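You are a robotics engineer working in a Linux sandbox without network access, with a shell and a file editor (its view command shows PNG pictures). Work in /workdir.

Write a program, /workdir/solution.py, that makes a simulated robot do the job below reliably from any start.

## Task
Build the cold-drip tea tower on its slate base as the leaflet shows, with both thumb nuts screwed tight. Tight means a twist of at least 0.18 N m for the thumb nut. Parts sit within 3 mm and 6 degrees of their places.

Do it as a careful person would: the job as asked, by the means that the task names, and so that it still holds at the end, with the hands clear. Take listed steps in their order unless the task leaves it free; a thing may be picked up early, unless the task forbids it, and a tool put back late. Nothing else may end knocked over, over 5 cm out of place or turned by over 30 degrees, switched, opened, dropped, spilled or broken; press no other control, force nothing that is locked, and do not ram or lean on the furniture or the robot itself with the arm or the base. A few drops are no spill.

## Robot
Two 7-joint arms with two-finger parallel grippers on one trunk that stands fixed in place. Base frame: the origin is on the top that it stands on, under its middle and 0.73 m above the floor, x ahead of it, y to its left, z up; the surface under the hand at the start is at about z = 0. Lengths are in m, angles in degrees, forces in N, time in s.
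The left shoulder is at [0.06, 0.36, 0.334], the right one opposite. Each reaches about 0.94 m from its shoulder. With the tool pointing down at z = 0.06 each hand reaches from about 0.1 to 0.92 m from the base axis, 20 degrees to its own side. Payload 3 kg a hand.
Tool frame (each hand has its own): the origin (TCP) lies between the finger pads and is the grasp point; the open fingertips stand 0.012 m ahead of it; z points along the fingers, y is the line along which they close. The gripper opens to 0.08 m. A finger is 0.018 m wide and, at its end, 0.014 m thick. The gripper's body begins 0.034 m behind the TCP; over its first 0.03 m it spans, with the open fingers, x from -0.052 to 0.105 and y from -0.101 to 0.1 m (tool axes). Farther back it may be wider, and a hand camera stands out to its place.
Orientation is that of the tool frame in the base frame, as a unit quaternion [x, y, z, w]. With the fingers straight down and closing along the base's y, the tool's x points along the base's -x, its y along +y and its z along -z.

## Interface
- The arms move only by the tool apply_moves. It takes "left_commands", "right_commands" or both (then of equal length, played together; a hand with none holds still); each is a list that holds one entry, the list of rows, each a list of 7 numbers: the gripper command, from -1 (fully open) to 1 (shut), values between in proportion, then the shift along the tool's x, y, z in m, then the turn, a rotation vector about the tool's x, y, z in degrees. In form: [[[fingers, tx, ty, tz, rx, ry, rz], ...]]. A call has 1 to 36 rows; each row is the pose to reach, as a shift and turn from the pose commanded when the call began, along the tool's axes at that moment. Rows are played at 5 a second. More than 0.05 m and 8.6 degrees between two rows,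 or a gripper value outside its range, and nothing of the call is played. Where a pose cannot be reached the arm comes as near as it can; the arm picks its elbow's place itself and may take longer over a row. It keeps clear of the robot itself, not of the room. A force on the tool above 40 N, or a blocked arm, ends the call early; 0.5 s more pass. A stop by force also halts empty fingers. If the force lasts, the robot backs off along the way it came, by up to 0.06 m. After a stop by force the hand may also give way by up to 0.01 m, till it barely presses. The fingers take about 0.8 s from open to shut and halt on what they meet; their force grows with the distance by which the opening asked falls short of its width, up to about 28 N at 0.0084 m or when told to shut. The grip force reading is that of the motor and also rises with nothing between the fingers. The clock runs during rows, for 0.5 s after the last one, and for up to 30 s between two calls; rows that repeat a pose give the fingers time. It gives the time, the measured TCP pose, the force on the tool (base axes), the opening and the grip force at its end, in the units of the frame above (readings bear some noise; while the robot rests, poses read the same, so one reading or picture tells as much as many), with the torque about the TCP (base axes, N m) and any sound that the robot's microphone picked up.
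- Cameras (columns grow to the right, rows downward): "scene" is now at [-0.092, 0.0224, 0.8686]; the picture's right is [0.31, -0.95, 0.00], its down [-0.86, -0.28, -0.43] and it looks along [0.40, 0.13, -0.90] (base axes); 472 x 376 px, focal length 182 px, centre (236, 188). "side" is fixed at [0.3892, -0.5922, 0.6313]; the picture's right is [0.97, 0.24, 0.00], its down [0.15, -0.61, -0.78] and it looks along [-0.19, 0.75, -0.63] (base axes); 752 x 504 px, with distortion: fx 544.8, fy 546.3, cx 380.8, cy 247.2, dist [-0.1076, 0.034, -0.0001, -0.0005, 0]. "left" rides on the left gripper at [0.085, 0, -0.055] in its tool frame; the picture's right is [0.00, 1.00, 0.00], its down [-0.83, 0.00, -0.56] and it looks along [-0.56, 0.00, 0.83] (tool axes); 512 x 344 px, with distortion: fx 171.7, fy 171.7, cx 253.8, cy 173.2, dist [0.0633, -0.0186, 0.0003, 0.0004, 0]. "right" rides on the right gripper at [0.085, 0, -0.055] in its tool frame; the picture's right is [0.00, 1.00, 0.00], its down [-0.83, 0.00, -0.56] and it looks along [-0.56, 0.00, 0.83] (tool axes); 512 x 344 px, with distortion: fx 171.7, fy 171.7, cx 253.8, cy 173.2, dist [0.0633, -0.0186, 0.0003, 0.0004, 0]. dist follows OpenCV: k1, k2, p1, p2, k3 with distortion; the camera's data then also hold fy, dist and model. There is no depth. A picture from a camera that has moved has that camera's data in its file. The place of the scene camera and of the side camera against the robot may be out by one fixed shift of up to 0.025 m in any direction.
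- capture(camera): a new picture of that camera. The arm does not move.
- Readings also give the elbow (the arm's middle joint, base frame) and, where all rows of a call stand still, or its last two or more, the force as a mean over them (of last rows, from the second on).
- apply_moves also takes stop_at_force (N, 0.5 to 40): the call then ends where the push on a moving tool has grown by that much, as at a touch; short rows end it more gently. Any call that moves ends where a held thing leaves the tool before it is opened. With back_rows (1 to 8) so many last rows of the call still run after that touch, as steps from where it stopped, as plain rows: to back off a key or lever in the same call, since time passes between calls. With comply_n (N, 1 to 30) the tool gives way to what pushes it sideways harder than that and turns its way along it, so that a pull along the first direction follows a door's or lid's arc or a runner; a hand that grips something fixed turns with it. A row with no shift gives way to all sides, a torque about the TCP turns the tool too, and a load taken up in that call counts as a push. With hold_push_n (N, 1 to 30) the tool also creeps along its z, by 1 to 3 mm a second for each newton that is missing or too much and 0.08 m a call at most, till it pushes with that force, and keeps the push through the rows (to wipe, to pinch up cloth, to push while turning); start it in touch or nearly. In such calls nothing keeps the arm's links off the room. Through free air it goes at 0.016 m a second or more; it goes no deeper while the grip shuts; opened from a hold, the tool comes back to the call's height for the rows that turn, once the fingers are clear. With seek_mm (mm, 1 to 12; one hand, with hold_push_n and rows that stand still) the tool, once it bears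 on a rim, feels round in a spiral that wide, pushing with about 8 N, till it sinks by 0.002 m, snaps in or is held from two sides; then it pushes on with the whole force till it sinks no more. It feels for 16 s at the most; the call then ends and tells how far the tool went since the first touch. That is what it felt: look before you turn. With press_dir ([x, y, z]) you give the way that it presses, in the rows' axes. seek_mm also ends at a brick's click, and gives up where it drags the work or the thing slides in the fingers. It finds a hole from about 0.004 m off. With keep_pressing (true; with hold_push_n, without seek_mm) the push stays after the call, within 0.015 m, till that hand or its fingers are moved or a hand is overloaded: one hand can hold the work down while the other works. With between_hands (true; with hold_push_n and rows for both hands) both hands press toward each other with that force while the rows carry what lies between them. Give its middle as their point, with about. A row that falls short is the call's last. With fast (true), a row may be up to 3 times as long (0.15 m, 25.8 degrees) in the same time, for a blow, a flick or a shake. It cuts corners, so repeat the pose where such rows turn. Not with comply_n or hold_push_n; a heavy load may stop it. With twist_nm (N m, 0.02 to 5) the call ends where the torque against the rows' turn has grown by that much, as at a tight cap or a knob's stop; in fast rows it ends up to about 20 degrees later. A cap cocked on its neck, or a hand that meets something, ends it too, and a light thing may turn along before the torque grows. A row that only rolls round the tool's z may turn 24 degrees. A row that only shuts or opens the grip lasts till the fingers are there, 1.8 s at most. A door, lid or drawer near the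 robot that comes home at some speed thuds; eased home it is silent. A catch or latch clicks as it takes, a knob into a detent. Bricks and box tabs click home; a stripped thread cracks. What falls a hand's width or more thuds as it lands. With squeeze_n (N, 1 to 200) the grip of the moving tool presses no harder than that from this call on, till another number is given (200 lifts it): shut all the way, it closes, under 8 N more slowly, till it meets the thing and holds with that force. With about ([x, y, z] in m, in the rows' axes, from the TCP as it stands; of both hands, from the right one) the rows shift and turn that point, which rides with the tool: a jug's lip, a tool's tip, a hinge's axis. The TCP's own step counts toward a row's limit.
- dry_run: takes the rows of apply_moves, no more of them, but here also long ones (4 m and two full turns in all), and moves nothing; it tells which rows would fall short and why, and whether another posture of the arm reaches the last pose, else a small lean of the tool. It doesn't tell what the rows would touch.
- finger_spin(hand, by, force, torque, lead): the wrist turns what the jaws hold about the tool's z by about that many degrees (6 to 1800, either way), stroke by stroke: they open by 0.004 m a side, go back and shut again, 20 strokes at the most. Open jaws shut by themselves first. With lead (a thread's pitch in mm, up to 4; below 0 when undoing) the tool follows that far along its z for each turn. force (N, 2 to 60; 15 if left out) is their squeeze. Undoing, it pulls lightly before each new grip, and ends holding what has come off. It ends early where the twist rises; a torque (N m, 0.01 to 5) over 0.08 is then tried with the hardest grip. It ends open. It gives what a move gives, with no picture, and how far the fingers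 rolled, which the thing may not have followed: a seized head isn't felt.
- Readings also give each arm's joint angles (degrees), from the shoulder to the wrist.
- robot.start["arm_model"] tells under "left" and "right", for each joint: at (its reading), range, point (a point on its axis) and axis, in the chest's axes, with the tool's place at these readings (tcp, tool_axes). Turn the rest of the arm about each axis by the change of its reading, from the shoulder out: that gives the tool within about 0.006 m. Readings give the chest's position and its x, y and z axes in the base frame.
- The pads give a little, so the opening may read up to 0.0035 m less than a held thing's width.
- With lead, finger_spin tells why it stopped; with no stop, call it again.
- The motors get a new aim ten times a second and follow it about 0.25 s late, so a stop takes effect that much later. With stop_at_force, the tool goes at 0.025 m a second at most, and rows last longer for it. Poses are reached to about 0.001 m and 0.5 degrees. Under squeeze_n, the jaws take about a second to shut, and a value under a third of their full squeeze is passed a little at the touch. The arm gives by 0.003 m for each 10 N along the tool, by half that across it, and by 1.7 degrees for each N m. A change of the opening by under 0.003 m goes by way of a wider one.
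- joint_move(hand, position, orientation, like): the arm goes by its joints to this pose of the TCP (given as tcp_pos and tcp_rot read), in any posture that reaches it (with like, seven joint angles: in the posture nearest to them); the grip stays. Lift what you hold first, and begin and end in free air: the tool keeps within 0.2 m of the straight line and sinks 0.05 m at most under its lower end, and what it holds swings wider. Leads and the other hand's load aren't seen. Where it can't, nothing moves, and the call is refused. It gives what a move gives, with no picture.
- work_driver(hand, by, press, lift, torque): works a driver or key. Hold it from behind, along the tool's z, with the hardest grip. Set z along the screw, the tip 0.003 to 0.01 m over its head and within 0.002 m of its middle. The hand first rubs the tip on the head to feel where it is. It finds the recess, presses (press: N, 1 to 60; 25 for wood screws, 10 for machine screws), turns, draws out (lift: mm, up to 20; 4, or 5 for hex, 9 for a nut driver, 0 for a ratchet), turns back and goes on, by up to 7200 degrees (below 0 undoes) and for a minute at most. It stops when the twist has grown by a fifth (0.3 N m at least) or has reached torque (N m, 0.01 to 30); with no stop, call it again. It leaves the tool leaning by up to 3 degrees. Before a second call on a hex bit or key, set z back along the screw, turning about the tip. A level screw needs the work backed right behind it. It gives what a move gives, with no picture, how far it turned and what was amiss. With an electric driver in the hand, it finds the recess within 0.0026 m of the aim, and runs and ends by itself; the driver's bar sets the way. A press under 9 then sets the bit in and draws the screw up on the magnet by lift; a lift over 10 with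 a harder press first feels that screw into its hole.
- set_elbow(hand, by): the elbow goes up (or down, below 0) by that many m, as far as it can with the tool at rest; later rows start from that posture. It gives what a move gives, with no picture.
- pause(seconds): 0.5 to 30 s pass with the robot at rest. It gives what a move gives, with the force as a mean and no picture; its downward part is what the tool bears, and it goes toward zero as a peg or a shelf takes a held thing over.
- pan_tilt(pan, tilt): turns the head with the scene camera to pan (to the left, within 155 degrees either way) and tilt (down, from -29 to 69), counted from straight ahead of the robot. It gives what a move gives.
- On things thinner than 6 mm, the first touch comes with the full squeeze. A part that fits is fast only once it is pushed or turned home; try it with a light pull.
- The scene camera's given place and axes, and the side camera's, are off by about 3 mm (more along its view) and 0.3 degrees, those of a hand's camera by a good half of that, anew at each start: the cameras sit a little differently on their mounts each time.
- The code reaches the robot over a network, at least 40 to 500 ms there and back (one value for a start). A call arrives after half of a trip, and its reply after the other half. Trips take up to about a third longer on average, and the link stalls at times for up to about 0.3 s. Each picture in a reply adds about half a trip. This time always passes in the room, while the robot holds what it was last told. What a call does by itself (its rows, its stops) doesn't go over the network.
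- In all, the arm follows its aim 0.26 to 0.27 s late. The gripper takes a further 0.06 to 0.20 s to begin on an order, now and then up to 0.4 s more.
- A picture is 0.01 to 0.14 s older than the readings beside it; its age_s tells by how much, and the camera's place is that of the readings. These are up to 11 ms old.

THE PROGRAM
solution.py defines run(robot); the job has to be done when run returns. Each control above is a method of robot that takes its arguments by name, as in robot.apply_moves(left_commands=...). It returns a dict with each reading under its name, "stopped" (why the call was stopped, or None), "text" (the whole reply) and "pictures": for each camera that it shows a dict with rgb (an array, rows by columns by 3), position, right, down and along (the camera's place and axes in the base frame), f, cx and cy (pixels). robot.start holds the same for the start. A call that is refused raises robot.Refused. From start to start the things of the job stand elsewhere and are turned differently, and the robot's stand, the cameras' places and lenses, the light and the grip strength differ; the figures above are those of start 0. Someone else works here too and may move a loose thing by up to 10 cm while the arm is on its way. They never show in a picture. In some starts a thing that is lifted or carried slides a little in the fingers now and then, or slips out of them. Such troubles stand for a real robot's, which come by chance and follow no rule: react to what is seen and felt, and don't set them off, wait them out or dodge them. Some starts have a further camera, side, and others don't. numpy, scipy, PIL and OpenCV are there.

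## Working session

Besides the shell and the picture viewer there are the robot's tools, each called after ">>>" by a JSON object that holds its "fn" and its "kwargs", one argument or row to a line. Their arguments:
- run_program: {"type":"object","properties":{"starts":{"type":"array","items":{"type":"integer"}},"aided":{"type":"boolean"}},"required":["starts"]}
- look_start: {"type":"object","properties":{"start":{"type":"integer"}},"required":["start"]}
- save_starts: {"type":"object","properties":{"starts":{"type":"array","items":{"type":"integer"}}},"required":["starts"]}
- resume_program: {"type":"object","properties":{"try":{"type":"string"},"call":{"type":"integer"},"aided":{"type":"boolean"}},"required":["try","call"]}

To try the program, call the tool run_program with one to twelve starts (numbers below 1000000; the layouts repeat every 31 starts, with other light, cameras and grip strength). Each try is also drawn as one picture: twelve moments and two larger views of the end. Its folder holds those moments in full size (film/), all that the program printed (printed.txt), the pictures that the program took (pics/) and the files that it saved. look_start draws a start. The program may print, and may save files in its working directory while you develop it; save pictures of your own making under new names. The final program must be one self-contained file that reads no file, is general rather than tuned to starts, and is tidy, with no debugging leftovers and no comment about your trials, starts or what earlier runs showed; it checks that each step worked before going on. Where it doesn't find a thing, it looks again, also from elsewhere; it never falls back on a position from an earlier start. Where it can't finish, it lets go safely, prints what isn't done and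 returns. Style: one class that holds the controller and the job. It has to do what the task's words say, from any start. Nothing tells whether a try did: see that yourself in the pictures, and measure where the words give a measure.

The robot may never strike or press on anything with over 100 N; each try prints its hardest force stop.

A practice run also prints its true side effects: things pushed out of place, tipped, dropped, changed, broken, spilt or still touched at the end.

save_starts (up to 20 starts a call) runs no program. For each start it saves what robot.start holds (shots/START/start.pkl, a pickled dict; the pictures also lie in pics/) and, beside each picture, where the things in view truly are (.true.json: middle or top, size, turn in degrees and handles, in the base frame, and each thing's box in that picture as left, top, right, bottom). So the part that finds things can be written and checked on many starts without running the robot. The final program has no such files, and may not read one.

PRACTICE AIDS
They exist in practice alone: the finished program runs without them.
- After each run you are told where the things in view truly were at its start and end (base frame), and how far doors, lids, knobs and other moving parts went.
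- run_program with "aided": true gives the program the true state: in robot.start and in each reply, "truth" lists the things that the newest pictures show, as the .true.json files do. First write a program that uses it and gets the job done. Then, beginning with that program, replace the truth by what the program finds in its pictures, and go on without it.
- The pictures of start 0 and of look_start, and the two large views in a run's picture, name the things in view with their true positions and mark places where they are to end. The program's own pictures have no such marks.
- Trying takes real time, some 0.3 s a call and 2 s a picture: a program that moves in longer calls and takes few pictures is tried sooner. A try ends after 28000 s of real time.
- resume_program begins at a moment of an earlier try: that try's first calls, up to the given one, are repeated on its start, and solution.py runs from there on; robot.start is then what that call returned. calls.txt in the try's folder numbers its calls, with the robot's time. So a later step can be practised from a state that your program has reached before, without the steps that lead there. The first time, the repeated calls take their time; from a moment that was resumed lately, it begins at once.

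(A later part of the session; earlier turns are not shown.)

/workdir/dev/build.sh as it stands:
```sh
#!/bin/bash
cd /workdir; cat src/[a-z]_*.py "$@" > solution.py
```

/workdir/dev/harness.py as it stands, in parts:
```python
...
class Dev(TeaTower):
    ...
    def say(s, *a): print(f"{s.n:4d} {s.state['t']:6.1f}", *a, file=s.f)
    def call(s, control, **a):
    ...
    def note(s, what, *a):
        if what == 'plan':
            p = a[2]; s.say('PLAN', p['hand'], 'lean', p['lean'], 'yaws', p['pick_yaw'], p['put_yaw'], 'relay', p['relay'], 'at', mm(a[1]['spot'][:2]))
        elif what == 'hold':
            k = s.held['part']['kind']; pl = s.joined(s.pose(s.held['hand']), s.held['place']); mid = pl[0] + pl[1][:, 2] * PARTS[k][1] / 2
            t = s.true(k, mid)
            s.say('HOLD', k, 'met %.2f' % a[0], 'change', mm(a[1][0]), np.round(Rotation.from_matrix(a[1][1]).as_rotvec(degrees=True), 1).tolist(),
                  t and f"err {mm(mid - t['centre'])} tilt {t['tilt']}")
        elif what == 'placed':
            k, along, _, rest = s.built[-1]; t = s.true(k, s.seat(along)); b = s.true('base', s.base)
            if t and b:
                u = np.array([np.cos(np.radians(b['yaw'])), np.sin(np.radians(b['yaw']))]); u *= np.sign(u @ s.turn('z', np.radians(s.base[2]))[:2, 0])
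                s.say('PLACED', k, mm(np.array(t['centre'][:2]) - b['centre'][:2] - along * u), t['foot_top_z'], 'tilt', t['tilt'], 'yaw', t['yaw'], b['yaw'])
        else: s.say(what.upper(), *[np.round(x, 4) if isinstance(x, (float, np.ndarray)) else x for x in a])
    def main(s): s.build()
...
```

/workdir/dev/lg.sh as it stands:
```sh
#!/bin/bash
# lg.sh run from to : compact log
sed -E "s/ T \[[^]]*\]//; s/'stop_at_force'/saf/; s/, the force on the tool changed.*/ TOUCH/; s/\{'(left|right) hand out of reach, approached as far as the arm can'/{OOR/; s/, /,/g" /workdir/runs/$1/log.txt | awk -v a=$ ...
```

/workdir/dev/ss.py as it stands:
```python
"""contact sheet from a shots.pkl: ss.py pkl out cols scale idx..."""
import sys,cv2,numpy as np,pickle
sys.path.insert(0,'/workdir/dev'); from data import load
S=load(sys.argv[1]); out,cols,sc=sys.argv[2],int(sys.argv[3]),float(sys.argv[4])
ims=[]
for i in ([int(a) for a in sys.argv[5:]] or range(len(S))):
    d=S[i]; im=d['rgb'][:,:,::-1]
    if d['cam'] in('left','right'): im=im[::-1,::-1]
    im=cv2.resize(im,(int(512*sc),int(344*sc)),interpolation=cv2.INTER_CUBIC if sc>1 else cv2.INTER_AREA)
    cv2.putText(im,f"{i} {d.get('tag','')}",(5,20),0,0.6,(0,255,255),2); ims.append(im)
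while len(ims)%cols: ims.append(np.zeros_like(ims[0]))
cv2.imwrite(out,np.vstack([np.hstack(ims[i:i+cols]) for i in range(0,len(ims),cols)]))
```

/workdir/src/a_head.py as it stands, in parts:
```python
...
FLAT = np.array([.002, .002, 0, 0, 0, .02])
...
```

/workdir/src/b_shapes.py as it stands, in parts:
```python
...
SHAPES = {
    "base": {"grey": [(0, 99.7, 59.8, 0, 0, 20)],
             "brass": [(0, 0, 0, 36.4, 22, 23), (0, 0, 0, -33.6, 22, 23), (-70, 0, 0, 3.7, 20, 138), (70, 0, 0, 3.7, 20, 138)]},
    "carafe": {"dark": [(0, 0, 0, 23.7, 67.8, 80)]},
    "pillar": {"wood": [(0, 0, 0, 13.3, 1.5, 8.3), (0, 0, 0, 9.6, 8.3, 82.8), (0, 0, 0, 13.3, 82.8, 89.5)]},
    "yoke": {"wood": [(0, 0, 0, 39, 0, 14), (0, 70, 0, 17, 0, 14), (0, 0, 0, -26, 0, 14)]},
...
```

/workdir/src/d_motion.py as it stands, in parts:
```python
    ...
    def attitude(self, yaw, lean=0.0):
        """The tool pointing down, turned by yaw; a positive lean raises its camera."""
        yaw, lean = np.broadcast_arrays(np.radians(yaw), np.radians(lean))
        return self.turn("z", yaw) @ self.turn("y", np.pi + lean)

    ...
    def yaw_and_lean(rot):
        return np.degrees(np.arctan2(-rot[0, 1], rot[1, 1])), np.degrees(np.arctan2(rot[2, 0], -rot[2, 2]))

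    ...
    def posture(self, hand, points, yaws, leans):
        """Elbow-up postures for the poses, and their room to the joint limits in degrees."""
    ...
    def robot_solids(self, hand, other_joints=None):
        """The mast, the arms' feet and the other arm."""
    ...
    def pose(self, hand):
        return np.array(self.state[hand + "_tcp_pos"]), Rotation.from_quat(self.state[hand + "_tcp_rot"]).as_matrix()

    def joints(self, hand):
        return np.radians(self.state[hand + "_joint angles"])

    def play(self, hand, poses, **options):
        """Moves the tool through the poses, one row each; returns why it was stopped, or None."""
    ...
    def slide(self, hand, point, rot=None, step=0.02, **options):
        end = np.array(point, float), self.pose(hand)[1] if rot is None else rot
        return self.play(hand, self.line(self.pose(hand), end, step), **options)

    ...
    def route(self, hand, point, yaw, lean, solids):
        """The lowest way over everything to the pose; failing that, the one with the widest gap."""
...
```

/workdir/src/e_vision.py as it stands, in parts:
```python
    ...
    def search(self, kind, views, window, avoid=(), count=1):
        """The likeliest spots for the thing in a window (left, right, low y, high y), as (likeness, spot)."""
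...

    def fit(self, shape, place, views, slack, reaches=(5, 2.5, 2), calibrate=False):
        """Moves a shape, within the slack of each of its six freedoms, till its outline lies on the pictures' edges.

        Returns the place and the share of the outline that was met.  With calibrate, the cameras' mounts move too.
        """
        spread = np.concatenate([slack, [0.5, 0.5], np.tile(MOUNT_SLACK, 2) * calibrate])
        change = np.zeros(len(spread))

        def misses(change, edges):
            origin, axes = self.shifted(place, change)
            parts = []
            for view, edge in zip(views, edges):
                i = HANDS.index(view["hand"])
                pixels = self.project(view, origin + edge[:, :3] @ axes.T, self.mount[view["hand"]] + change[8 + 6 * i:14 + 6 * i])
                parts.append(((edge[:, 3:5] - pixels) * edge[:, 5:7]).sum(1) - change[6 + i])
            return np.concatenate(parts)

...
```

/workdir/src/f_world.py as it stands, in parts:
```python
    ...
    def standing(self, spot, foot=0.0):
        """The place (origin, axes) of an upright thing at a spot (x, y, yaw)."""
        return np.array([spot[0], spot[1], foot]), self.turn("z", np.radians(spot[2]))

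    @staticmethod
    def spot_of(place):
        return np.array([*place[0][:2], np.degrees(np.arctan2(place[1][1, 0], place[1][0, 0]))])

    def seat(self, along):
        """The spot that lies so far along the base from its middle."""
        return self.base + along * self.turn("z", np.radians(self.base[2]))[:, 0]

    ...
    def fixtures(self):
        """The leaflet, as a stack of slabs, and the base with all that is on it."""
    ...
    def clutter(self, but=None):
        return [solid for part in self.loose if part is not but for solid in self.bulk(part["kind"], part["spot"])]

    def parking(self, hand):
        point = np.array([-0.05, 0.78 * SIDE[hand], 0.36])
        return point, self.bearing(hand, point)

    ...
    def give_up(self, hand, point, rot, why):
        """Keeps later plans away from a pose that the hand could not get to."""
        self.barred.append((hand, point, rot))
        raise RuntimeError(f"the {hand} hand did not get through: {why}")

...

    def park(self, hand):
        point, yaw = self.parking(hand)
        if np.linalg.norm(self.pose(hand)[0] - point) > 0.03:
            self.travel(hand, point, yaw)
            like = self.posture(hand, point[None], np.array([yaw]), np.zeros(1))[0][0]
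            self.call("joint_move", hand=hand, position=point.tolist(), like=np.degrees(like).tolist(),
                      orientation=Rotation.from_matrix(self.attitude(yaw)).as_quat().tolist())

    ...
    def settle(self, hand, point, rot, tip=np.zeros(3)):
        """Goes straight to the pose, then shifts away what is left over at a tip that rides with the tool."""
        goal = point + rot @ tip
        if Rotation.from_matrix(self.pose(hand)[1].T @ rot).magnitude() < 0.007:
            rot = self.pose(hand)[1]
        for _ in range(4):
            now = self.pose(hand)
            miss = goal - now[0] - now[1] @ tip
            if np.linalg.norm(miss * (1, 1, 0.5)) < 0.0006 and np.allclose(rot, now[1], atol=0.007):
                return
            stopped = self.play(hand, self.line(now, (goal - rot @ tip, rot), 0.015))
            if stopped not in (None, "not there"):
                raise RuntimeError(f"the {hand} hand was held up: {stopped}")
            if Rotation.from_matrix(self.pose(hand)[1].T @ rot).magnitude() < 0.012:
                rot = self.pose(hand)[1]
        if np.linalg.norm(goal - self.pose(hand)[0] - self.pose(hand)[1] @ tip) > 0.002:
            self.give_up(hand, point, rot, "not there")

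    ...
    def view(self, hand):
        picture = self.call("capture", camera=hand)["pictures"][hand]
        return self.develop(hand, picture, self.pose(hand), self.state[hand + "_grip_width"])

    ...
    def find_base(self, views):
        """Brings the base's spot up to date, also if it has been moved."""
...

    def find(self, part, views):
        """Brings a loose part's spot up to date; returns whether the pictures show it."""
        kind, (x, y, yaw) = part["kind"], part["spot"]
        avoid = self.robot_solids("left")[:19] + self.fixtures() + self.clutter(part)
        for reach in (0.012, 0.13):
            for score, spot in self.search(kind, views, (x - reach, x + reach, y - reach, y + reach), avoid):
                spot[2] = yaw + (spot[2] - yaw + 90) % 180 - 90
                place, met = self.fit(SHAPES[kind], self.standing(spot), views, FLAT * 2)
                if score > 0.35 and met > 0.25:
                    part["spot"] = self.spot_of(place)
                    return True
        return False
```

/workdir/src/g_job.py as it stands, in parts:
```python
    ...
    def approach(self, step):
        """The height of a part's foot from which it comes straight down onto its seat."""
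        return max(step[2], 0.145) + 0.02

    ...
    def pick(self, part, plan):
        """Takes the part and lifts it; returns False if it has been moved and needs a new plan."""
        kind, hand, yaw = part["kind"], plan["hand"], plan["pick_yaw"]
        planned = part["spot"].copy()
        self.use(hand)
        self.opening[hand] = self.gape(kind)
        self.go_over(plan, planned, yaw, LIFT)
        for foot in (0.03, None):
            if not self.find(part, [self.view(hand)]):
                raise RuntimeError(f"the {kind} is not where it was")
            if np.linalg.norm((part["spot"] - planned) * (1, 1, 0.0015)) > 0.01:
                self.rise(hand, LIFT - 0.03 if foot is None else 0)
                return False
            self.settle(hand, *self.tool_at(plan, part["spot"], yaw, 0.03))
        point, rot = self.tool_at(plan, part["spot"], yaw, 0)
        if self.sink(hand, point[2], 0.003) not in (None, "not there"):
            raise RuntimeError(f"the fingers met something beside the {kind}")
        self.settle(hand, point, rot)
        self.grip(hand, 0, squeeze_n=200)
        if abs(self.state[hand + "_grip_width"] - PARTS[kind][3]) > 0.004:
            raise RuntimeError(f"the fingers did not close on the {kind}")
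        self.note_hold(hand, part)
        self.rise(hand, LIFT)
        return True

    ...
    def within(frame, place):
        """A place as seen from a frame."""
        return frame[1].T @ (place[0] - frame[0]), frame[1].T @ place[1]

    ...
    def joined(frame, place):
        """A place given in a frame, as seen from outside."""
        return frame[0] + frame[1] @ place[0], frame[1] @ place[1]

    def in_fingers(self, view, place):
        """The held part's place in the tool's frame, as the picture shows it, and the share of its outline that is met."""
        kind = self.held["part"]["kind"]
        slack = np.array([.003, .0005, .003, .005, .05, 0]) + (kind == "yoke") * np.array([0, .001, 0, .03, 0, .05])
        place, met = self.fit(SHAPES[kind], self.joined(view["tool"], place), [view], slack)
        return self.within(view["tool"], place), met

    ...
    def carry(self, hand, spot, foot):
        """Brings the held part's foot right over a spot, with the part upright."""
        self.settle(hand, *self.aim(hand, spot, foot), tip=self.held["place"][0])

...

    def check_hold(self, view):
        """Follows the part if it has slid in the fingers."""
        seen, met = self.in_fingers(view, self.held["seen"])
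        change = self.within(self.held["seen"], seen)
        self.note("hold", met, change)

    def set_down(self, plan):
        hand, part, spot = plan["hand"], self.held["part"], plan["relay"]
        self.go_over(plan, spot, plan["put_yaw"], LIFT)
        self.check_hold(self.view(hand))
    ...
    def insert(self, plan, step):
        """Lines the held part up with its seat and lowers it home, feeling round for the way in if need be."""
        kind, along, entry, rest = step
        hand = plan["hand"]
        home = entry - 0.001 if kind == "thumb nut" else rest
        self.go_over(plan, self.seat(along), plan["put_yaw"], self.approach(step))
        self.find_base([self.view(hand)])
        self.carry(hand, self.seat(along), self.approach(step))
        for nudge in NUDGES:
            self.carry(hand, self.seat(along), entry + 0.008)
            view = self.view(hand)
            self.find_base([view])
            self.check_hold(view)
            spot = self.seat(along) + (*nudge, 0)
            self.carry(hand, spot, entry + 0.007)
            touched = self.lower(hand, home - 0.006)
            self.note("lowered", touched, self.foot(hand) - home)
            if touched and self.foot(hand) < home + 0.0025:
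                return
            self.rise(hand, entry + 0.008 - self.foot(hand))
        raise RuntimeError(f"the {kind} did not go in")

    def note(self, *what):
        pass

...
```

```bash
cd /workdir && dev/lg.sh 013_start0 95 135; grep -E "LOWERED|HOLD" runs/013_start11/log.txt | head -20;  dev/lg.sh 013_start4 22 38; grep PIC runs/013_start0/log.txt | sed -n 17,24p; grep PIC runs/013_start28/log.txt | tail -1
```

```text
  95  223.3     r 1r  p [244.8,146.8,237.5] [3.1,0.2] F [0.2,-0.2,0.0] w 0.0259 28.6 q [3,14,68,126,-17,50,79]  
  96  224.3     r 1r  p [244.4,144.7,237.8] [3.1,0.1] F [0.9,0.3,-0.6] w 0.0259 28.4 q [3,13,68,127,-16,49,78]  
  97  225.2     r 1r  p [244.0,146.6,238.0] [3.1,0.1] F [0.0,0.4,-0.8] w 0.0259 27.9 q [3,14,68,126,-17,50,79]  
  98  225.2 BASE [0.3132,0.1503,3.3717] err [1.2,-0.7] 0.4 z [0.0,0.139] tilt 0
  98  225.2 HOLD pillar met 0.71 change [1.4,0.3,-0.2] [0.0,-0.4,-0.0] err [0.1,-0.2,0.3] tilt 1
  99  226.7     r 1r  p [244.6,144.8,236.5] [3.1,0.1] F [0.0,0.5,-0.1] w 0.0259 28.1 q [3,14,68,127,-16,49,78]  
 100  227.7     r 1r  p [244.5,146.0,236.6] [3.1,0.1] F [0.2,-0.4,-0.1] w 0.0259 27.8 q [2,14,69,127,-17,49,79]  
 101  235.0     r 36r {saf: 3} p [244.8,145.5,174.8] [3.1,0.1] F [-0.3,0.2,-0.1] w 0.026 28.1 q [12,22,58,128,-28,43,86] stopped in row 33 (right hand): the force on the tool changed by as m
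 101  235.0 LOWERED True 0.0641
 102  236.8     r 5r  p [245.7,145.5,237.7] [3.1,0.1] F [0.6,0.0,-0.2] w 0.026 28.1 q [4,13,68,127,-16,49,78]  
 103  237.7     r 1r  p [243.8,146.4,238.1] [3.1,0.0] F [0.3,0.4,-0.3] w 0.026 27.7 q [4,13,67,126,-16,50,78]  
 104  237.7 BASE [0.3132,0.1504,3.4113] err [1.2,-0.6] 0.4 z [0.0,0.139] tilt 0
 104  237.7 HOLD pillar met 0.69 change [-1.5,0.1,0.6] [-0.1,0.8,-0.0] err [1.0,0.4,0.4] tilt 1
 105  239.2     r 1r  p [243.7,146.2,236.5] [3.1,0.0] F [-0.7,0.5,-0.7] w 0.026 28.2 q [4,13,67,126,-16,50,79]  
 106  247.2     r 36r {saf: 3} p [243.8,146.4,165.1] [3.1,0.0] F [0.7,0.0,-0.4] w 0.026 28.6 q [13,23,57,128,-29,43,87]  
 107  252.7     r 30r {saf: 3} p [243.9,146.6,121.5] [3.1,0.0] F [-0.1,0.2,0.4] w 0.026 28.1 q [19,28,50,128,-36,39,91] stopped in row 24 (right hand): the force on the tool changed by as mu
 107  252.7 LOWERED True 0.0108
 108  255.1     r 8r  p [243.9,145.8,238.4] [3.1,0.0] F [-0.2,-0.2,-0.2] w 0.026 28.4 q [4,13,67,126,-16,50,78]  
 109  256.0     r 1r  p [243.4,147.0,237.9] [3.1,0.0] F [-1.2,-0.6,1.0] w 0.026 27.9 q [4,13,67,126,-16,50,78]  
 110  257.0     r 1r  p [244.7,146.1,237.8] [3.1,0.0] F [-0.2,0.7,0.2] w 0.026 26.9 q [4,13,67,126,-16,50,78]  
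 111  257.0 BASE [0.3129,0.1503,3.4005] err [0.9,-0.7] 0.4 z [0.0,0.139] tilt 0
 111  257.0 HOLD pillar met 0.73 change [0.6,0.2,0.1] [-0.1,-0.5,0.0] err [-0.1,0.1,0.1] tilt 0
 112  258.5     r 1r  p [245.8,146.2,236.6] [3.1,0.0] F [0.9,0.5,0.0] w 0.026 28.0 q [5,14,67,126,-16,50,78]  
 113  265.9     r 36r {saf: 3} p [245.0,146.4,173.0] [3.1,0.0] F [-0.7,-0.3,-0.5] w 0.026 27.9 q [14,22,57,128,-27,43,86] stopped in row 33 (right hand): the force on the tool changed by as 
 113  265.9 LOWERED True 0.0623
 114  267.6     r 5r  p [244.6,145.4,238.3] [3.1,0.0] F [-1.1,0.8,1.0] w 0.026 27.8 q [6,12,66,126,-15,49,77]  
 115  268.6     r 1r  p [244.3,146.7,238.4] [3.1,0.0] F [0.1,0.8,-0.4] w 0.026 28.4 q [6,12,65,126,-15,50,78]  
 116  269.6     r 1r  p [244.3,146.9,237.6] [3.1,0.0] F [0.5,-0.4,-1.0] w 0.026 28.5 q [6,12,65,126,-15,49,78]  
 117  270.6     r 1r  p [243.6,145.3,237.5] [3.1,0.0] F [0.8,0.1,0.0] w 0.026 27.8 q [6,12,66,127,-15,49,77]  
 118  271.5     r 1r  p [243.7,146.2,237.5] [3.1,0.0] F [-0.3,-0.4,-0.3] w 0.026 28.1 q [6,12,65,127,-15,49,78]  
 119  271.5 BASE [0.3131,0.1502,3.4525] err [1.1,-0.8] 0.5 z [0.0,0.139] tilt 0
 119  271.5 HOLD pillar met 0.67 change [-1.0,0.3,0.0] [-0.0,1.0,-0.0] err [0.9,0.3,-0.2] tilt 2
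 120  272.9     r 1r  p [244.7,147.4,236.2] [3.1,0.0] F [-0.4,0.8,-0.9] w 0.026 27.9 q [6,13,65,126,-16,49,78]  
 121  274.9     r 36r {saf: 3} p [244.9,147.3,228.5] [3.1,0.0] F [-0.7,0.3,-0.1] w 0.0261 27.8 q [8,14,64,127,-17,48,79] stopped in row 6 (right hand): the force on the tool changed by as mu
 121  274.9 LOWERED True 0.1178
 122  275.9     r 1r  p [245.4,147.1,237.7] [3.1,0.0] F [-0.3,0.2,-0.4] w 0.0261 28.2 q [6,12,65,126,-15,50,78]  
 123  276.9     r 1r  p [243.7,146.7,237.3] [3.1,0.0] F [-0.9,0.0,0.2] w 0.0261 27.6 q [6,12,65,126,-15,49,78]  
 124  277.9     r 1r  p [244.0,145.1,238.4] [3.2,-0.1] F [0.2,-0.7,-0.5] w 0.0261 28.1 q [6,12,65,127,-14,49,77]  
 125  278.9     r 1r  p [243.5,146.0,237.1] [3.1,0.0] F [-0.6,0.3,-1.4] w 0.0261 28.1 q [6,12,65,127,-15,49,77]  
 126  279.8     r 1r  p [243.8,146.3,238.3] [3.1,0.0] F [0.3,-0.2,0.0] w 0.0261 28.3 q [6,12,65,127,-15,49,77]  
 127  279.8 BASE [0.313,0.1504,3.4976] err [1.0,-0.6] 0.5 z [0.0,0.139] tilt 0
 127  279.8 HOLD pillar met 0.71 change [-1.5,0.1,0.5] [-0.1,0.8,-0.0] err [1.0,0.3,-0.4] tilt 1
 128  281.2     r 1r  p [243.1,147.0,237.1] [3.1,0.0] F [0.8,1.0,-1.1] w 0.0261 28.6 q [7,12,65,126,-15,49,78]  
 129  289.2     r 36r {saf: 3} p [244.0,146.5,165.8] [3.2,0.0] F [0.0,0.8,0.1] w 0.0261 28.2 q [16,22,54,128,-27,42,86]  
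 130  290.6     r 31r {saf: 3} p [242.6,147.2,163.0] [3.1,0.0] F [1.0,-1.7,0.2] w 0.0261 28.1 q [16,22,54,128,-27,42,86] stopped in row 3 (right hand): the force on the tool changed by as mu
 130  290.6 LOWERED True 0.0523
 131  292.4     r 5r  p [243.8,147.5,237.4] [3.1,0.0] F [0.7,-0.5,-0.4] w 0.026 27.6 q [8,12,63,126,-14,49,77]  
 132  293.3     r 1r  p [243.5,145.3,237.9] [3.1,0.0] F [-0.2,0.2,-0.8] w 0.026 28.1 q [8,11,63,127,-13,49,76]  
 133  294.3     r 1r  p [243.9,146.7,238.1] [3.1,0.0] F [0.4,-0.5,-0.1] w 0.026 28.8 q [8,11,63,126,-14,49,77]  
 134  295.3     r 1r  p [244.0,146.6,238.0] [3.1,0.0] F [0.8,-1.1,-0.6] w 0.026 27.8 q [8,11,63,126,-14,49,77]  
 135  295.3 BASE [0.3129,0.1504,3.5067] err [0.9,-0.6] 0.5 z [0.0,0.139] tilt 0
 135  295.3 HOLD pillar met 0.76 change [0.1,-0.1,0.3] [-0.2,-0.3,-0.0] err [0.2,0.6,0.3] tilt 0
  67  156.7 HOLD carafe met 0.84 change [-2.2, 0.2, -2.4] [-0.0, 2.7, 0.0] err [-1.7, 0.9, -0.1] tilt 0
  69  160.1 LOWERED True 0.0015
  95  191.4 HOLD pillar met 0.83 change [0.8, -0.2, 0.4] [0.1, -0.4, 0.0] err [0.1, 1.0, -0.2] tilt 0
  96  198.5 LOWERED True 0.0707
 100  201.9 HOLD pillar met 0.85 change [-1.3, 0.2, -0.1] [0.4, 1.3, -0.0] err [-0.4, 0.4, 0.4] tilt 2
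 101  209.0 LOWERED True 0.0712
 103  210.5 HOLD pillar met 0.84 change [-0.6, 0.1, -0.0] [0.3, 0.7, -0.0] err [-0.4, 0.7, -0.6] tilt 2
 105  215.3 LOWERED True 0.1026
 109  218.3 HOLD pillar met 0.87 change [-1.2, -0.3, -0.3] [0.2, 0.6, -0.0] err [-0.6, 0.2, -0.1] tilt 2
 113  230.1 LOWERED True 0.0491
 119  235.8 HOLD pillar met 0.85 change [-0.9, -0.3, -0.1] [0.2, 0.5, -0.0] err [0.1, 0.1, 0.5] tilt 1
 122  242.6 LOWERED True 0.0908
 125  244.9 HOLD pillar met 0.85 change [0.8, 0.1, -0.3] [0.4, 0.1, -0.0] err [-0.0, 1.4, 0.5] tilt 2
 127  248.2 LOWERED True 0.1173
 130  250.0 HOLD pillar met 0.86 change [-1.2, 0.2, -0.2] [0.4, 1.5, -0.0] err [-0.5, 0.4, -0.2] tilt 2
 132  256.4 LOWERED True 0.0866
 135  258.7 HOLD pillar met 0.83 change [-2.1, -0.1, -0.1] [0.2, 1.7, -0.0] err [-0.2, 0.0, 0.0] tilt 3
 137  262.0 LOWERED True 0.1187
 140  263.9 HOLD pillar met 0.82 change [-1.8, -0.9, 0.4] [0.1, 1.2, -0.0] err [-0.2, -0.3, -0.7] tilt 2
 142  268.6 LOWERED True 0.1026
  22   59.5 STOCK missing [] leaflet [ 0.6378  0.0096 -0.0403] base [ 0.2345 -0.0405 18.3883] [('yoke',[474.6,211.1]),('drip valve',[369.6,-259.7]),('pillar',[212.0,-170.4]),('pillar',[151.4
  23   79.2     r 16r  p [262.1,-57.5,230.2] [-28.3,10.0] F [-0.1,-0.2,0.7] w 0.08 0.1 q [22,-26,32,157,30,51,59]  
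  24   80.7     r set_elbow {'by': 0.2} p [262.4,-57.5,230.5] [-28.2,10.0] F [0.0,-0.2,0.5] w 0.08 0.1 q [35,-23,19,158,23,49,64]  {OOR: 'row 1'}
  26   85.9     r 18r  p [257.4,-0.6,185.1] [61.1,0.1] F [1.4,-0.4,0.4] w 0.08 0.1 q [43,-9,18,154,5,35,-3]  
  28   91.2     r 18r  p [204.3,-23.5,230.8] [151.4,10.2] F [-0.1,-0.8,0.1] w 0.08 0.1 q [56,-23,14,158,-6,46,-77]  
  29   91.2 BASE [0.2359,-0.0443,18.7404] err [0.9,-2.3] 0.7 z [0.0,0.139] tilt 0
  29   91.2 CAL right [-1.2,0.8,5.4,-1.3,-0.9,-2.3] err [1.3,-0.5] 0.2 z [0.0,0.139] tilt 0
  30  100.3     r 36r  p [126.5,-780.9,340.8] [-69.8,1.7] F [0.4,0.0,-0.5] w 0.08 0.0 q [-36,-28,-41,138,-19,66,4]  
  31  103.0     r 9r  p [-51.2,-780.4,360.1] [-104.5,-0.2] F [0.3,0.1,-0.6] w 0.08 0.0 q [-53,-31,-45,136,-23,69,19]  
  32  105.2     r set_elbow {'by': 0.2} p [-51.0,-779.8,360.2] [-104.4,-0.4] F [0.2,0.1,-0.8] w 0.08 0.0 q [-100,-21,-4,137,-2,64,1]  {OOR: 'row 1'}
  33  106.4     r joint_move  p [-49.8,-779.4,360.1] [-104.5,-0.1] F [-0.4,0.0,-0.1] w 0.08 0.1 q [-100,-21,-4,137,-2,64,1]  
  34  114.6     l 36r  p [360.4,40.8,249.6] [-120.5,8.7] F [-0.1,-0.5,0.0] w 0.0797 0.2 q [-9,-20,58,144,12,50,-81]  
  35  117.3     l 9r  p [205.1,-58.9,230.5] [-156.5,9.7] F [-0.2,0.0,-0.3] w 0.0797 0.1 q [8,-21,67,145,13,46,-93]  
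  37  122.7     l 18r  p [255.0,-82.3,187.2] [-66.2,0.0] F [0.2,0.4,0.5] w 0.0797 0.0 q [-30,-23,97,138,34,44,-24]  
  38  124.8     l set_elbow {'by': 0.2} p [254.7,-82.0,187.1] [-66.3,0.0] F [-0.4,0.0,-0.2] w 0.0797 0.0 q [-64,-3,131,140,4,38,-3]  {OOR: 'row 1'}
  64  165.0 PIC 16 left insert
  69  171.5 PIC 17 left add
  76  196.9 PIC 18 right pick
  81  202.1 PIC 19 right pick
  89  211.9 PIC 20 right note_hold
  92  219.8 PIC 21 right insert
  98  225.2 PIC 22 right insert
 104  237.7 PIC 23 right insert
  45  131.7 PIC 12 left pick
```

```bash
cd /workdir && python dev/ss.py runs/013_start28/shots.pkl tmp/b.png 1 1.5 12 && python dev/ss.py runs/013_start0/shots.pkl tmp/c.png 3 1.0 14 16 17 20 21 22 && python -c "
import cv2,numpy as np
a=cv2.imread('tmp/b.png');b=cv2.imread('tmp/c.png')
cv2.imwrite('tmp/a.png',np.vstack([np.hstack([a,a*0]),b]))"
```

```text
(no output)
```

View /workdir/tmp/a.png

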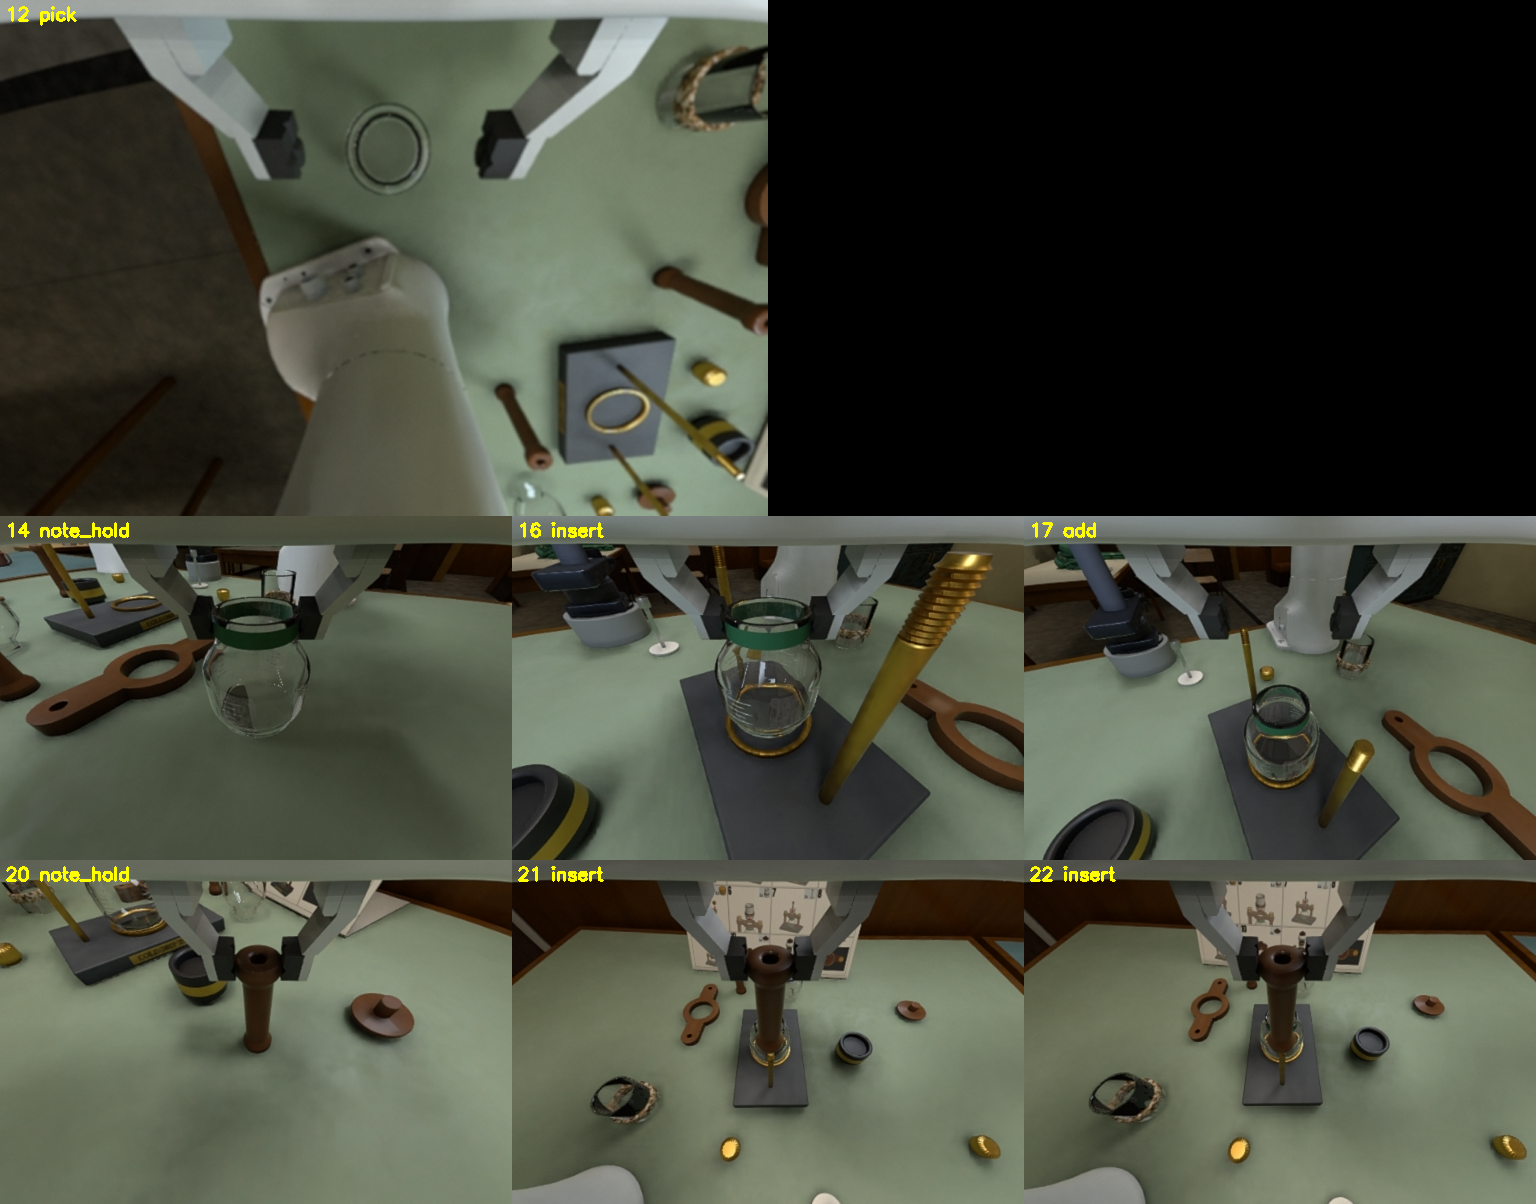

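```bash
cd /workdir && cat > dev/ed.py <<'E'
def sub(p,a,b):
    p='/workdir/'+p; s=open(p).read(); assert s.count(a)==1,(p,a,s.count(a)); open(p,'w').write(s.replace(a,b))
def method(p,name,text):
    """replace the method of that name (with its decorator) by text"""
    import re
    p='/workdir/'+p; s=open(p).read(); m=re.search(r'(    @staticmethod\n)?    def '+name+r'\(',s); assert m,name
    n=re.search(r'\n\n(?=    (def |@|# ---)|\n*def |\n*\Z)',s[m.end():]); e=m.end()+n.start() if n else len(s)-1
    t=text.strip('\n')
    open(p,'w').write(s[:m.start()]+t+s[e:] if t else s[:m.start()]+s[e+2:])
E
python - <<'E'
import sys; sys.path.insert(0,'dev')
from ed import *
W='src/f_world.py'; J='src/g_job.py'; V='src/e_vision.py'
method(W,'travel','''
    def straighten(self, hand):
        """Brings the elbow back upright in small steps, with the tool at rest."""
        point, rot = self.pose(hand)
        yaw, lean = self.yaw_and_lean(rot)
        goal, room = self.posture(hand, point[None], np.array([yaw]), np.array([lean]))
        steps = int(np.abs(goal[0] - self.joints(hand)).max() / 0.7 + 0.5) if room[0] > 0 else 0
        for like in np.degrees(np.linspace(self.joints(hand), goal[0], steps + 1)[1:]):
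            try:
                self.call("joint_move", hand=hand, position=point.tolist(), like=like.tolist(),
                          orientation=Rotation.from_matrix(rot).as_quat().tolist())
            except self.robot.Refused:
                return

    def travel(self, hand, point, yaw, lean=0.0):
        """Goes to the pose over the top of anything that may stand on the table."""
        ceiling = 0.14 if self.base is None else 0.08
        solids = self.robot_solids(hand) + self.fixtures() + [(.3, .1, 0, .45, .6, 0, 0, ceiling)]
        for _ in range(2):
            way = self.route(hand, point, yaw, lean, solids)
            stopped = self.play(hand, way + way[-1:] * 2) if way else "no way"
            if stopped not in (None, "no way", "not there"):
                raise RuntimeError(f"the {hand} hand was held up: {stopped}")
            self.straighten(hand)
            if not stopped:
                return
        self.give_up(hand, point, self.attitude(yaw, lean), stopped)
''')
method(W,'park','''
    def park(self, hand):
        point, yaw = self.parking(hand)
        if np.linalg.norm(self.pose(hand)[0] - point) > 0.03:
            self.travel(hand, point, yaw)
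''')
sub(W,"< 0.0006 and","< 0.0007 and")
method(W,'find','''
    def find(self, part, views):
        """Brings a loose part's spot up to date; returns whether the pictures show it."""
        kind, (x, y, yaw) = part["kind"], part["spot"]
        avoid = self.robot_solids("left")[:19] + self.fixtures() + self.clutter(part)
        for reach in (0.012, 0.13):
            found = self.search(kind, views, (x - reach, x + reach, y - reach, y + reach), avoid)
            fits = []
            for score, spot in found + [(0, part["spot"].copy())]:
                spot[2] = yaw + (spot[2] - yaw + 90) % 180 - 90
                fits.append((*self.fit(SHAPES[kind], self.standing(spot), views, FLAT * 2), score))
            place, met, score = max(fits, key=lambda item: item[1] + 0.1 * item[2])
            self.note("seen", kind, reach, met, score)
            if met > (0.25 if score > 0.35 else 0.5):
                part["spot"] = self.spot_of(place)
                return True
        return False
''')
method(V,'shifted','''
    @staticmethod
    def shifted(place, change, pivot):
        """A place (origin, axes) after a shift and a turn about a pivot, all in its own frame."""
        turn = cv2.Rodrigues(change[3:6])[0]
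        return place[0] + place[1] @ (change[:3] + pivot - turn @ pivot), place[1] @ turn
''')
s=open(V).read().replace("self.shifted(place, change)","self.shifted(place, change, pivot)").replace("reaches=(5, 2.5, 2), calibrate=False","reaches=(5, 2.5, 2), pivot=np.zeros(3), calibrate=False"); open(V,'w').write(s)
sub(J,'''[view], slack)
''','''[view], slack,
                              pivot=-place[1].T @ place[0])
''')
sub(J,"slack = np.array([.003, .0005, .003, .005, .05, 0])","slack = np.array([.002, .0003, .002, .003, .03, 0])")
method(J,'sink','''
    def sink(self, hand, height, step, force=3):
        """Goes straight down to a height; returns whether it touched something on the way."""
        stopped = self.slide(hand, [*self.pose(hand)[0][:2], height], step=step, stop_at_force=force)
        if stopped and "left the tool" in stopped:
            raise RuntimeError("the part slipped out")
        return stopped not in (None, "not there")
''')
sub(J,'''if self.sink(hand, point[2], 0.003) not in (None, "not there"):''','''if self.sink(hand, point[2], 0.003):''')
method(J,'lower','''
    def lower(self, hand, foot, step=0.002, force=3):
        """Lowers the held part till its foot is at a height; returns whether it touched something on the way."""
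        return self.sink(hand, self.pose(hand)[0][2] + foot - self.foot(hand), step, force)

    def push_home(self, hand, entry, home):
        """Lowers the held part as long as it keeps going; returns whether it came to rest at its home height."""
        if entry - home > 0.015 and not self.lower(hand, entry - 0.008):
            self.lower(hand, home + 0.006, 0.004, force=10)
        last = np.inf
        while self.lower(hand, home - 0.006, force=4):
            foot = self.foot(hand)
            self.note("lowered", foot - home)
            if foot < home + 0.0015 or foot > last - 0.0007:
                return foot < home + 0.0025
            last = foot
        raise RuntimeError("the part met nothing at its seat")
''')
sub(J,'''            touched = self.lower(hand, home - 0.006)
            self.note("lowered", touched, self.foot(hand) - home)
            if touched and self.foot(hand) < home + 0.0025:
                return
''','''            if self.push_home(hand, entry, home):
                return
''')
method(J,'check_hold','''
    def check_hold(self, view):
        """Follows the part if it has slid in the fingers."""
        seen, met = self.in_fingers(view, self.held["seen"])
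        change = self.within(self.held["seen"], seen)
        self.note("hold", met, change)
        if self.held["part"]["kind"] in ("pillar", "yoke"):
            self.held.update(seen=seen, place=self.joined(self.held["place"], change))
''')
sub(J,'''        self.find_base([self.view(hand)])
        self.carry(hand, self.seat(along), self.approach(step))
''','''        view = self.view(hand)
        self.find_base([view])
        self.check_hold(view)
        self.carry(hand, self.seat(along), self.approach(step))
''')
sub('dev/harness.py',"        else: s.say(what.upper()","        else: s.say(what.upper()") 
E
dev/build.sh dev/harness.py && python -c "import solution"
```

```text
(no output)
```

>>> {"fn": "run_program", "kwargs": {
  "starts": [0,4,11,28],
  "aided": true
}}

```text
start 0: the program ran to its end; ended at 211 s after 80 calls; force stops 0; side effects: none; picture: runs/014_start0/film.png
truly, at the start (base frame, m): slate base middle [0.312, 0.151, 0.07], turned 3.0 degrees; carafe middle [0.395, 0.427, 0.04], turned 48.0 degrees; pillar middle [0.485, 0.234, 0.045], turned -172.0 degrees; pillar middle [0.32, -0.097, 0.045], turned 85.0 degrees; yoke middle [0.407, 0.312, 0.007], turned -3.0 degrees; leaf chamber middle [0.209, 0.353, 0.034], turned 102.0 degrees; filter middle [0.097, 0.07, 0.039], turned 20.0 degrees; drip valve middle [0.319, -0.002, 0.02], turned 145.0 degrees; water globe middle [0.475, 0.122, 0.037], turned -102.0 degrees; globe lid middle [0.432, -0.155, 0.014], turned 94.0 degrees; thumb nut middle [0.155, 0.198, 0.011], turned 64.0 degrees; thumb nut middle [0.18, -0.154, 0.011], turned -154.0 degrees; leaflet middle [0.645, 0.164, 0.133], turned -92.0 degrees
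truly, at the end (base frame, m): slate base middle [0.312, 0.151, 0.07], turned 3.0 degrees; carafe middle [0.312, 0.152, 0.06], turned -12.0 degrees; pillar middle [0.485, 0.234, 0.045], turned -172.0 degrees; pillar middle [0.319, -0.099, 0.045], turned 104.0 degrees; yoke middle [0.407, 0.312, 0.007], turned -3.0 degrees; leaf chamber middle [0.209, 0.353, 0.034], turned 102.0 degrees; filter middle [0.097, 0.07, 0.039], turned 20.0 degrees; drip valve middle [0.319, -0.002, 0.02], turned 145.0 degrees; water globe middle [0.475, 0.122, 0.037], turned -102.0 degrees; globe lid middle [0.432, -0.155, 0.014], turned 94.0 degrees; thumb nut middle [0.155, 0.198, 0.011], turned 64.0 degrees; thumb nut middle [0.18, -0.154, 0.011], turned -154.0 degrees; leaflet middle [0.645, 0.164, 0.133], turned -92.0 degrees
EXC RuntimeError('the right hand was held up: stopped in row 2 (right hand): the held thing left the tool; the commanded pose is now the measured one')
built 1 cpu 21

start 4: the program ran to its end; ended at 861 s after 413 calls; force stops 1, the hardest at 40 N; side effects: none; picture: runs/014_start4/film.png
truly, at the start (base frame, m): slate base middle [0.235, -0.042, 0.07], turned -162.0 degrees; carafe middle [0.284, 0.195, 0.04], turned 60.0 degrees; pillar middle [0.152, 0.203, 0.045], turned -84.0 degrees; pillar middle [0.213, -0.172, 0.045], turned 152.0 degrees; yoke middle [0.475, 0.208, 0.007], turned -87.0 degrees; leaf chamber middle [0.319, 0.352, 0.034], turned 97.0 degrees; filter middle [0.43, -0.17, 0.039], turned 101.0 degrees; drip valve middle [0.37, -0.26, 0.02], turned 7.0 degrees; water globe middle [0.414, -0.061, 0.037], turned 96.0 degrees; globe lid middle [0.278, -0.278, 0.014], turned 162.0 degrees; thumb nut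 middle [0.429, 0.059, 0.011], turned -24.0 degrees; thumb nut middle [0.547, -0.278, 0.011], turned 107.0 degrees; leaflet middle [0.639, -0.02, 0.133], turned -90.0 degrees
truly, at the end (base frame, m): slate base middle [0.251, -0.038, 0.07], turned -166.0 degrees; carafe middle [0.252, -0.038, 0.06], turned 65.0 degrees; pillar middle [0.319, -0.021, 0.065], turned -149.0 degrees; pillar middle [0.184, -0.056, 0.065], turned 47.0 degrees; yoke middle [0.251, -0.039, 0.117], turned -166.0 degrees; leaf chamber middle [0.321, 0.445, 0.034], turned 98.0 degrees; filter middle [0.43, -0.17, 0.039], turned 101.0 degrees; drip valve middle [0.37, -0.26, 0.02], turned 7.0 degrees; water globe middle [0.414, -0.061, 0.037], turned 96.0 degrees; globe lid middle [0.278, -0.278, 0.014], turned 162.0 degrees; thumb nut middle [0.067, -0.014, 0.011], turned -85.0 degrees; thumb nut middle [0.319, -0.021, 0.138], turned -85.0 degrees; leaflet middle [0.639, -0.02, 0.133], turned -90.0 degrees
EXC RuntimeError('the right hand was held up: stopped in row 31 (right hand): the arm was blocked (hand on something outside); the commanded pose is now the measured one')
built 6 cpu 30

start 11: the program ran to its end; ended at 303 s after 130 calls; force stops 0; side effects: none; picture: runs/014_start11/film.png
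truly, at the start (base frame, m): slate base middle [0.325, -0.07, 0.07], turned -90.0 degrees; carafe middle [0.197, -0.171, 0.04], turned 108.0 degrees; pillar middle [0.316, 0.272, 0.045], turned 153.0 degrees; pillar middle [0.447, -0.197, 0.045], turned -86.0 degrees; yoke middle [0.473, 0.236, 0.007], turned -93.0 degrees; leaf chamber middle [0.112, 0.127, 0.034], turned -43.0 degrees; filter middle [0.298, -0.31, 0.039], turned -72.0 degrees; drip valve middle [0.073, -0.18, 0.02], turned -21.0 degrees; water globe middle [0.484, -0.061, 0.037], turned 88.0 degrees; globe lid middle [0.4, -0.404, 0.014], turned -143.0 degrees; thumb nut middle [0.442, 0.042, 0.011], turned 64.0 degrees; thumb nut middle [0.351, -0.221, 0.011], turned 53.0 degrees; leaflet middle [0.643, -0.094, 0.133], turned -90.0 degrees
truly, at the end (base frame, m): slate base middle [0.325, -0.07, 0.07], turned -90.0 degrees; carafe middle [0.325, -0.07, 0.06], turned 108.0 degrees; pillar middle [0.325, -0.001, 0.065], turned 170.0 degrees; pillar middle [0.325, -0.14, 0.065], turned -117.0 degrees; yoke middle [0.472, 0.237, 0.007], turned -92.0 degrees; leaf chamber middle [0.112, 0.127, 0.034], turned -43.0 degrees; filter middle [0.298, -0.31, 0.039], turned -72.0 degrees; drip valve middle [0.073, -0.18, 0.02], turned -21.0 degrees; water globe middle [0.484, -0.061, 0.037], turned 88.0 degrees; globe lid middle [0.4, -0.404, 0.014], turned -143.0 degrees; thumb nut middle [0.442, 0.042, 0.011], turned 64.0 degrees; thumb nut middle [0.351, -0.221, 0.011], turned 53.0 degrees; leaflet middle [0.643, -0.094, 0.133], turned -90.0 degrees
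EXC RuntimeError('the left hand could not rise: stopped in row 7 (left hand): the held thing left the tool; the commanded pose is now the measured one')
built 3 cpu 25

start 28: the program ran to its end; ended at 1167 s after 544 calls; force stops 1, the hardest at 40 N; side effects: none; picture: runs/014_start28/film.png
truly, at the start (base frame, m): slate base middle [0.322, 0.175, 0.07], turned -89.0 degrees; pillar middle [0.192, 0.205, 0.045], turned 147.0 degrees; pillar middle [0.372, 0.348, 0.045], turned -179.0 degrees; yoke middle [0.474, 0.428, 0.007], turned -84.0 degrees; leaf chamber middle [0.36, 0.529, 0.034], turned -55.0 degrees; filter middle [0.129, 0.112, 0.039], turned -97.0 degrees; drip valve middle [0.462, 0.096, 0.02], turned 169.0 degrees; water globe middle [0.22, -0.004, 0.037], turned 59.0 degrees; globe lid middle [0.415, -0.045, 0.014], turned -76.0 degrees; thumb nut middle [0.437, 0.206, 0.011], turned 3.0 degrees; thumb nut middle [0.332, -0.052, 0.011], turned 14.0 degrees; leaflet middle [0.645, 0.165, 0.133], turned -89.0 degrees
truly, at the end (base frame, m): slate base middle [0.323, 0.162, 0.07], turned -88.0 degrees; carafe middle [0.324, 0.161, 0.06], turned 176.0 degrees; pillar middle [0.325, 0.092, 0.065], turned 104.0 degrees; pillar middle [0.32, 0.231, 0.065], turned 169.0 degrees; yoke middle [0.323, 0.162, 0.117], turned 92.0 degrees; leaf chamber middle [0.36, 0.529, 0.034], turned -55.0 degrees; filter middle [0.129, 0.112, 0.039], turned -97.0 degrees; drip valve middle [0.462, 0.096, 0.02], turned 169.0 degrees; water globe middle [0.22, -0.004, 0.037], turned 59.0 degrees; globe lid middle [0.415, -0.045, 0.014], turned -76.0 degrees; thumb nut middle [0.231, 0.114, 0.014], turned -88.0 degrees; thumb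 nut middle [0.332, -0.052, 0.011], turned 14.0 degrees; leaflet middle [0.645, 0.165, 0.133], turned -89.0 degrees
EXC RuntimeError('the thumb nut did not get tight')
built 4 cpu 31
```

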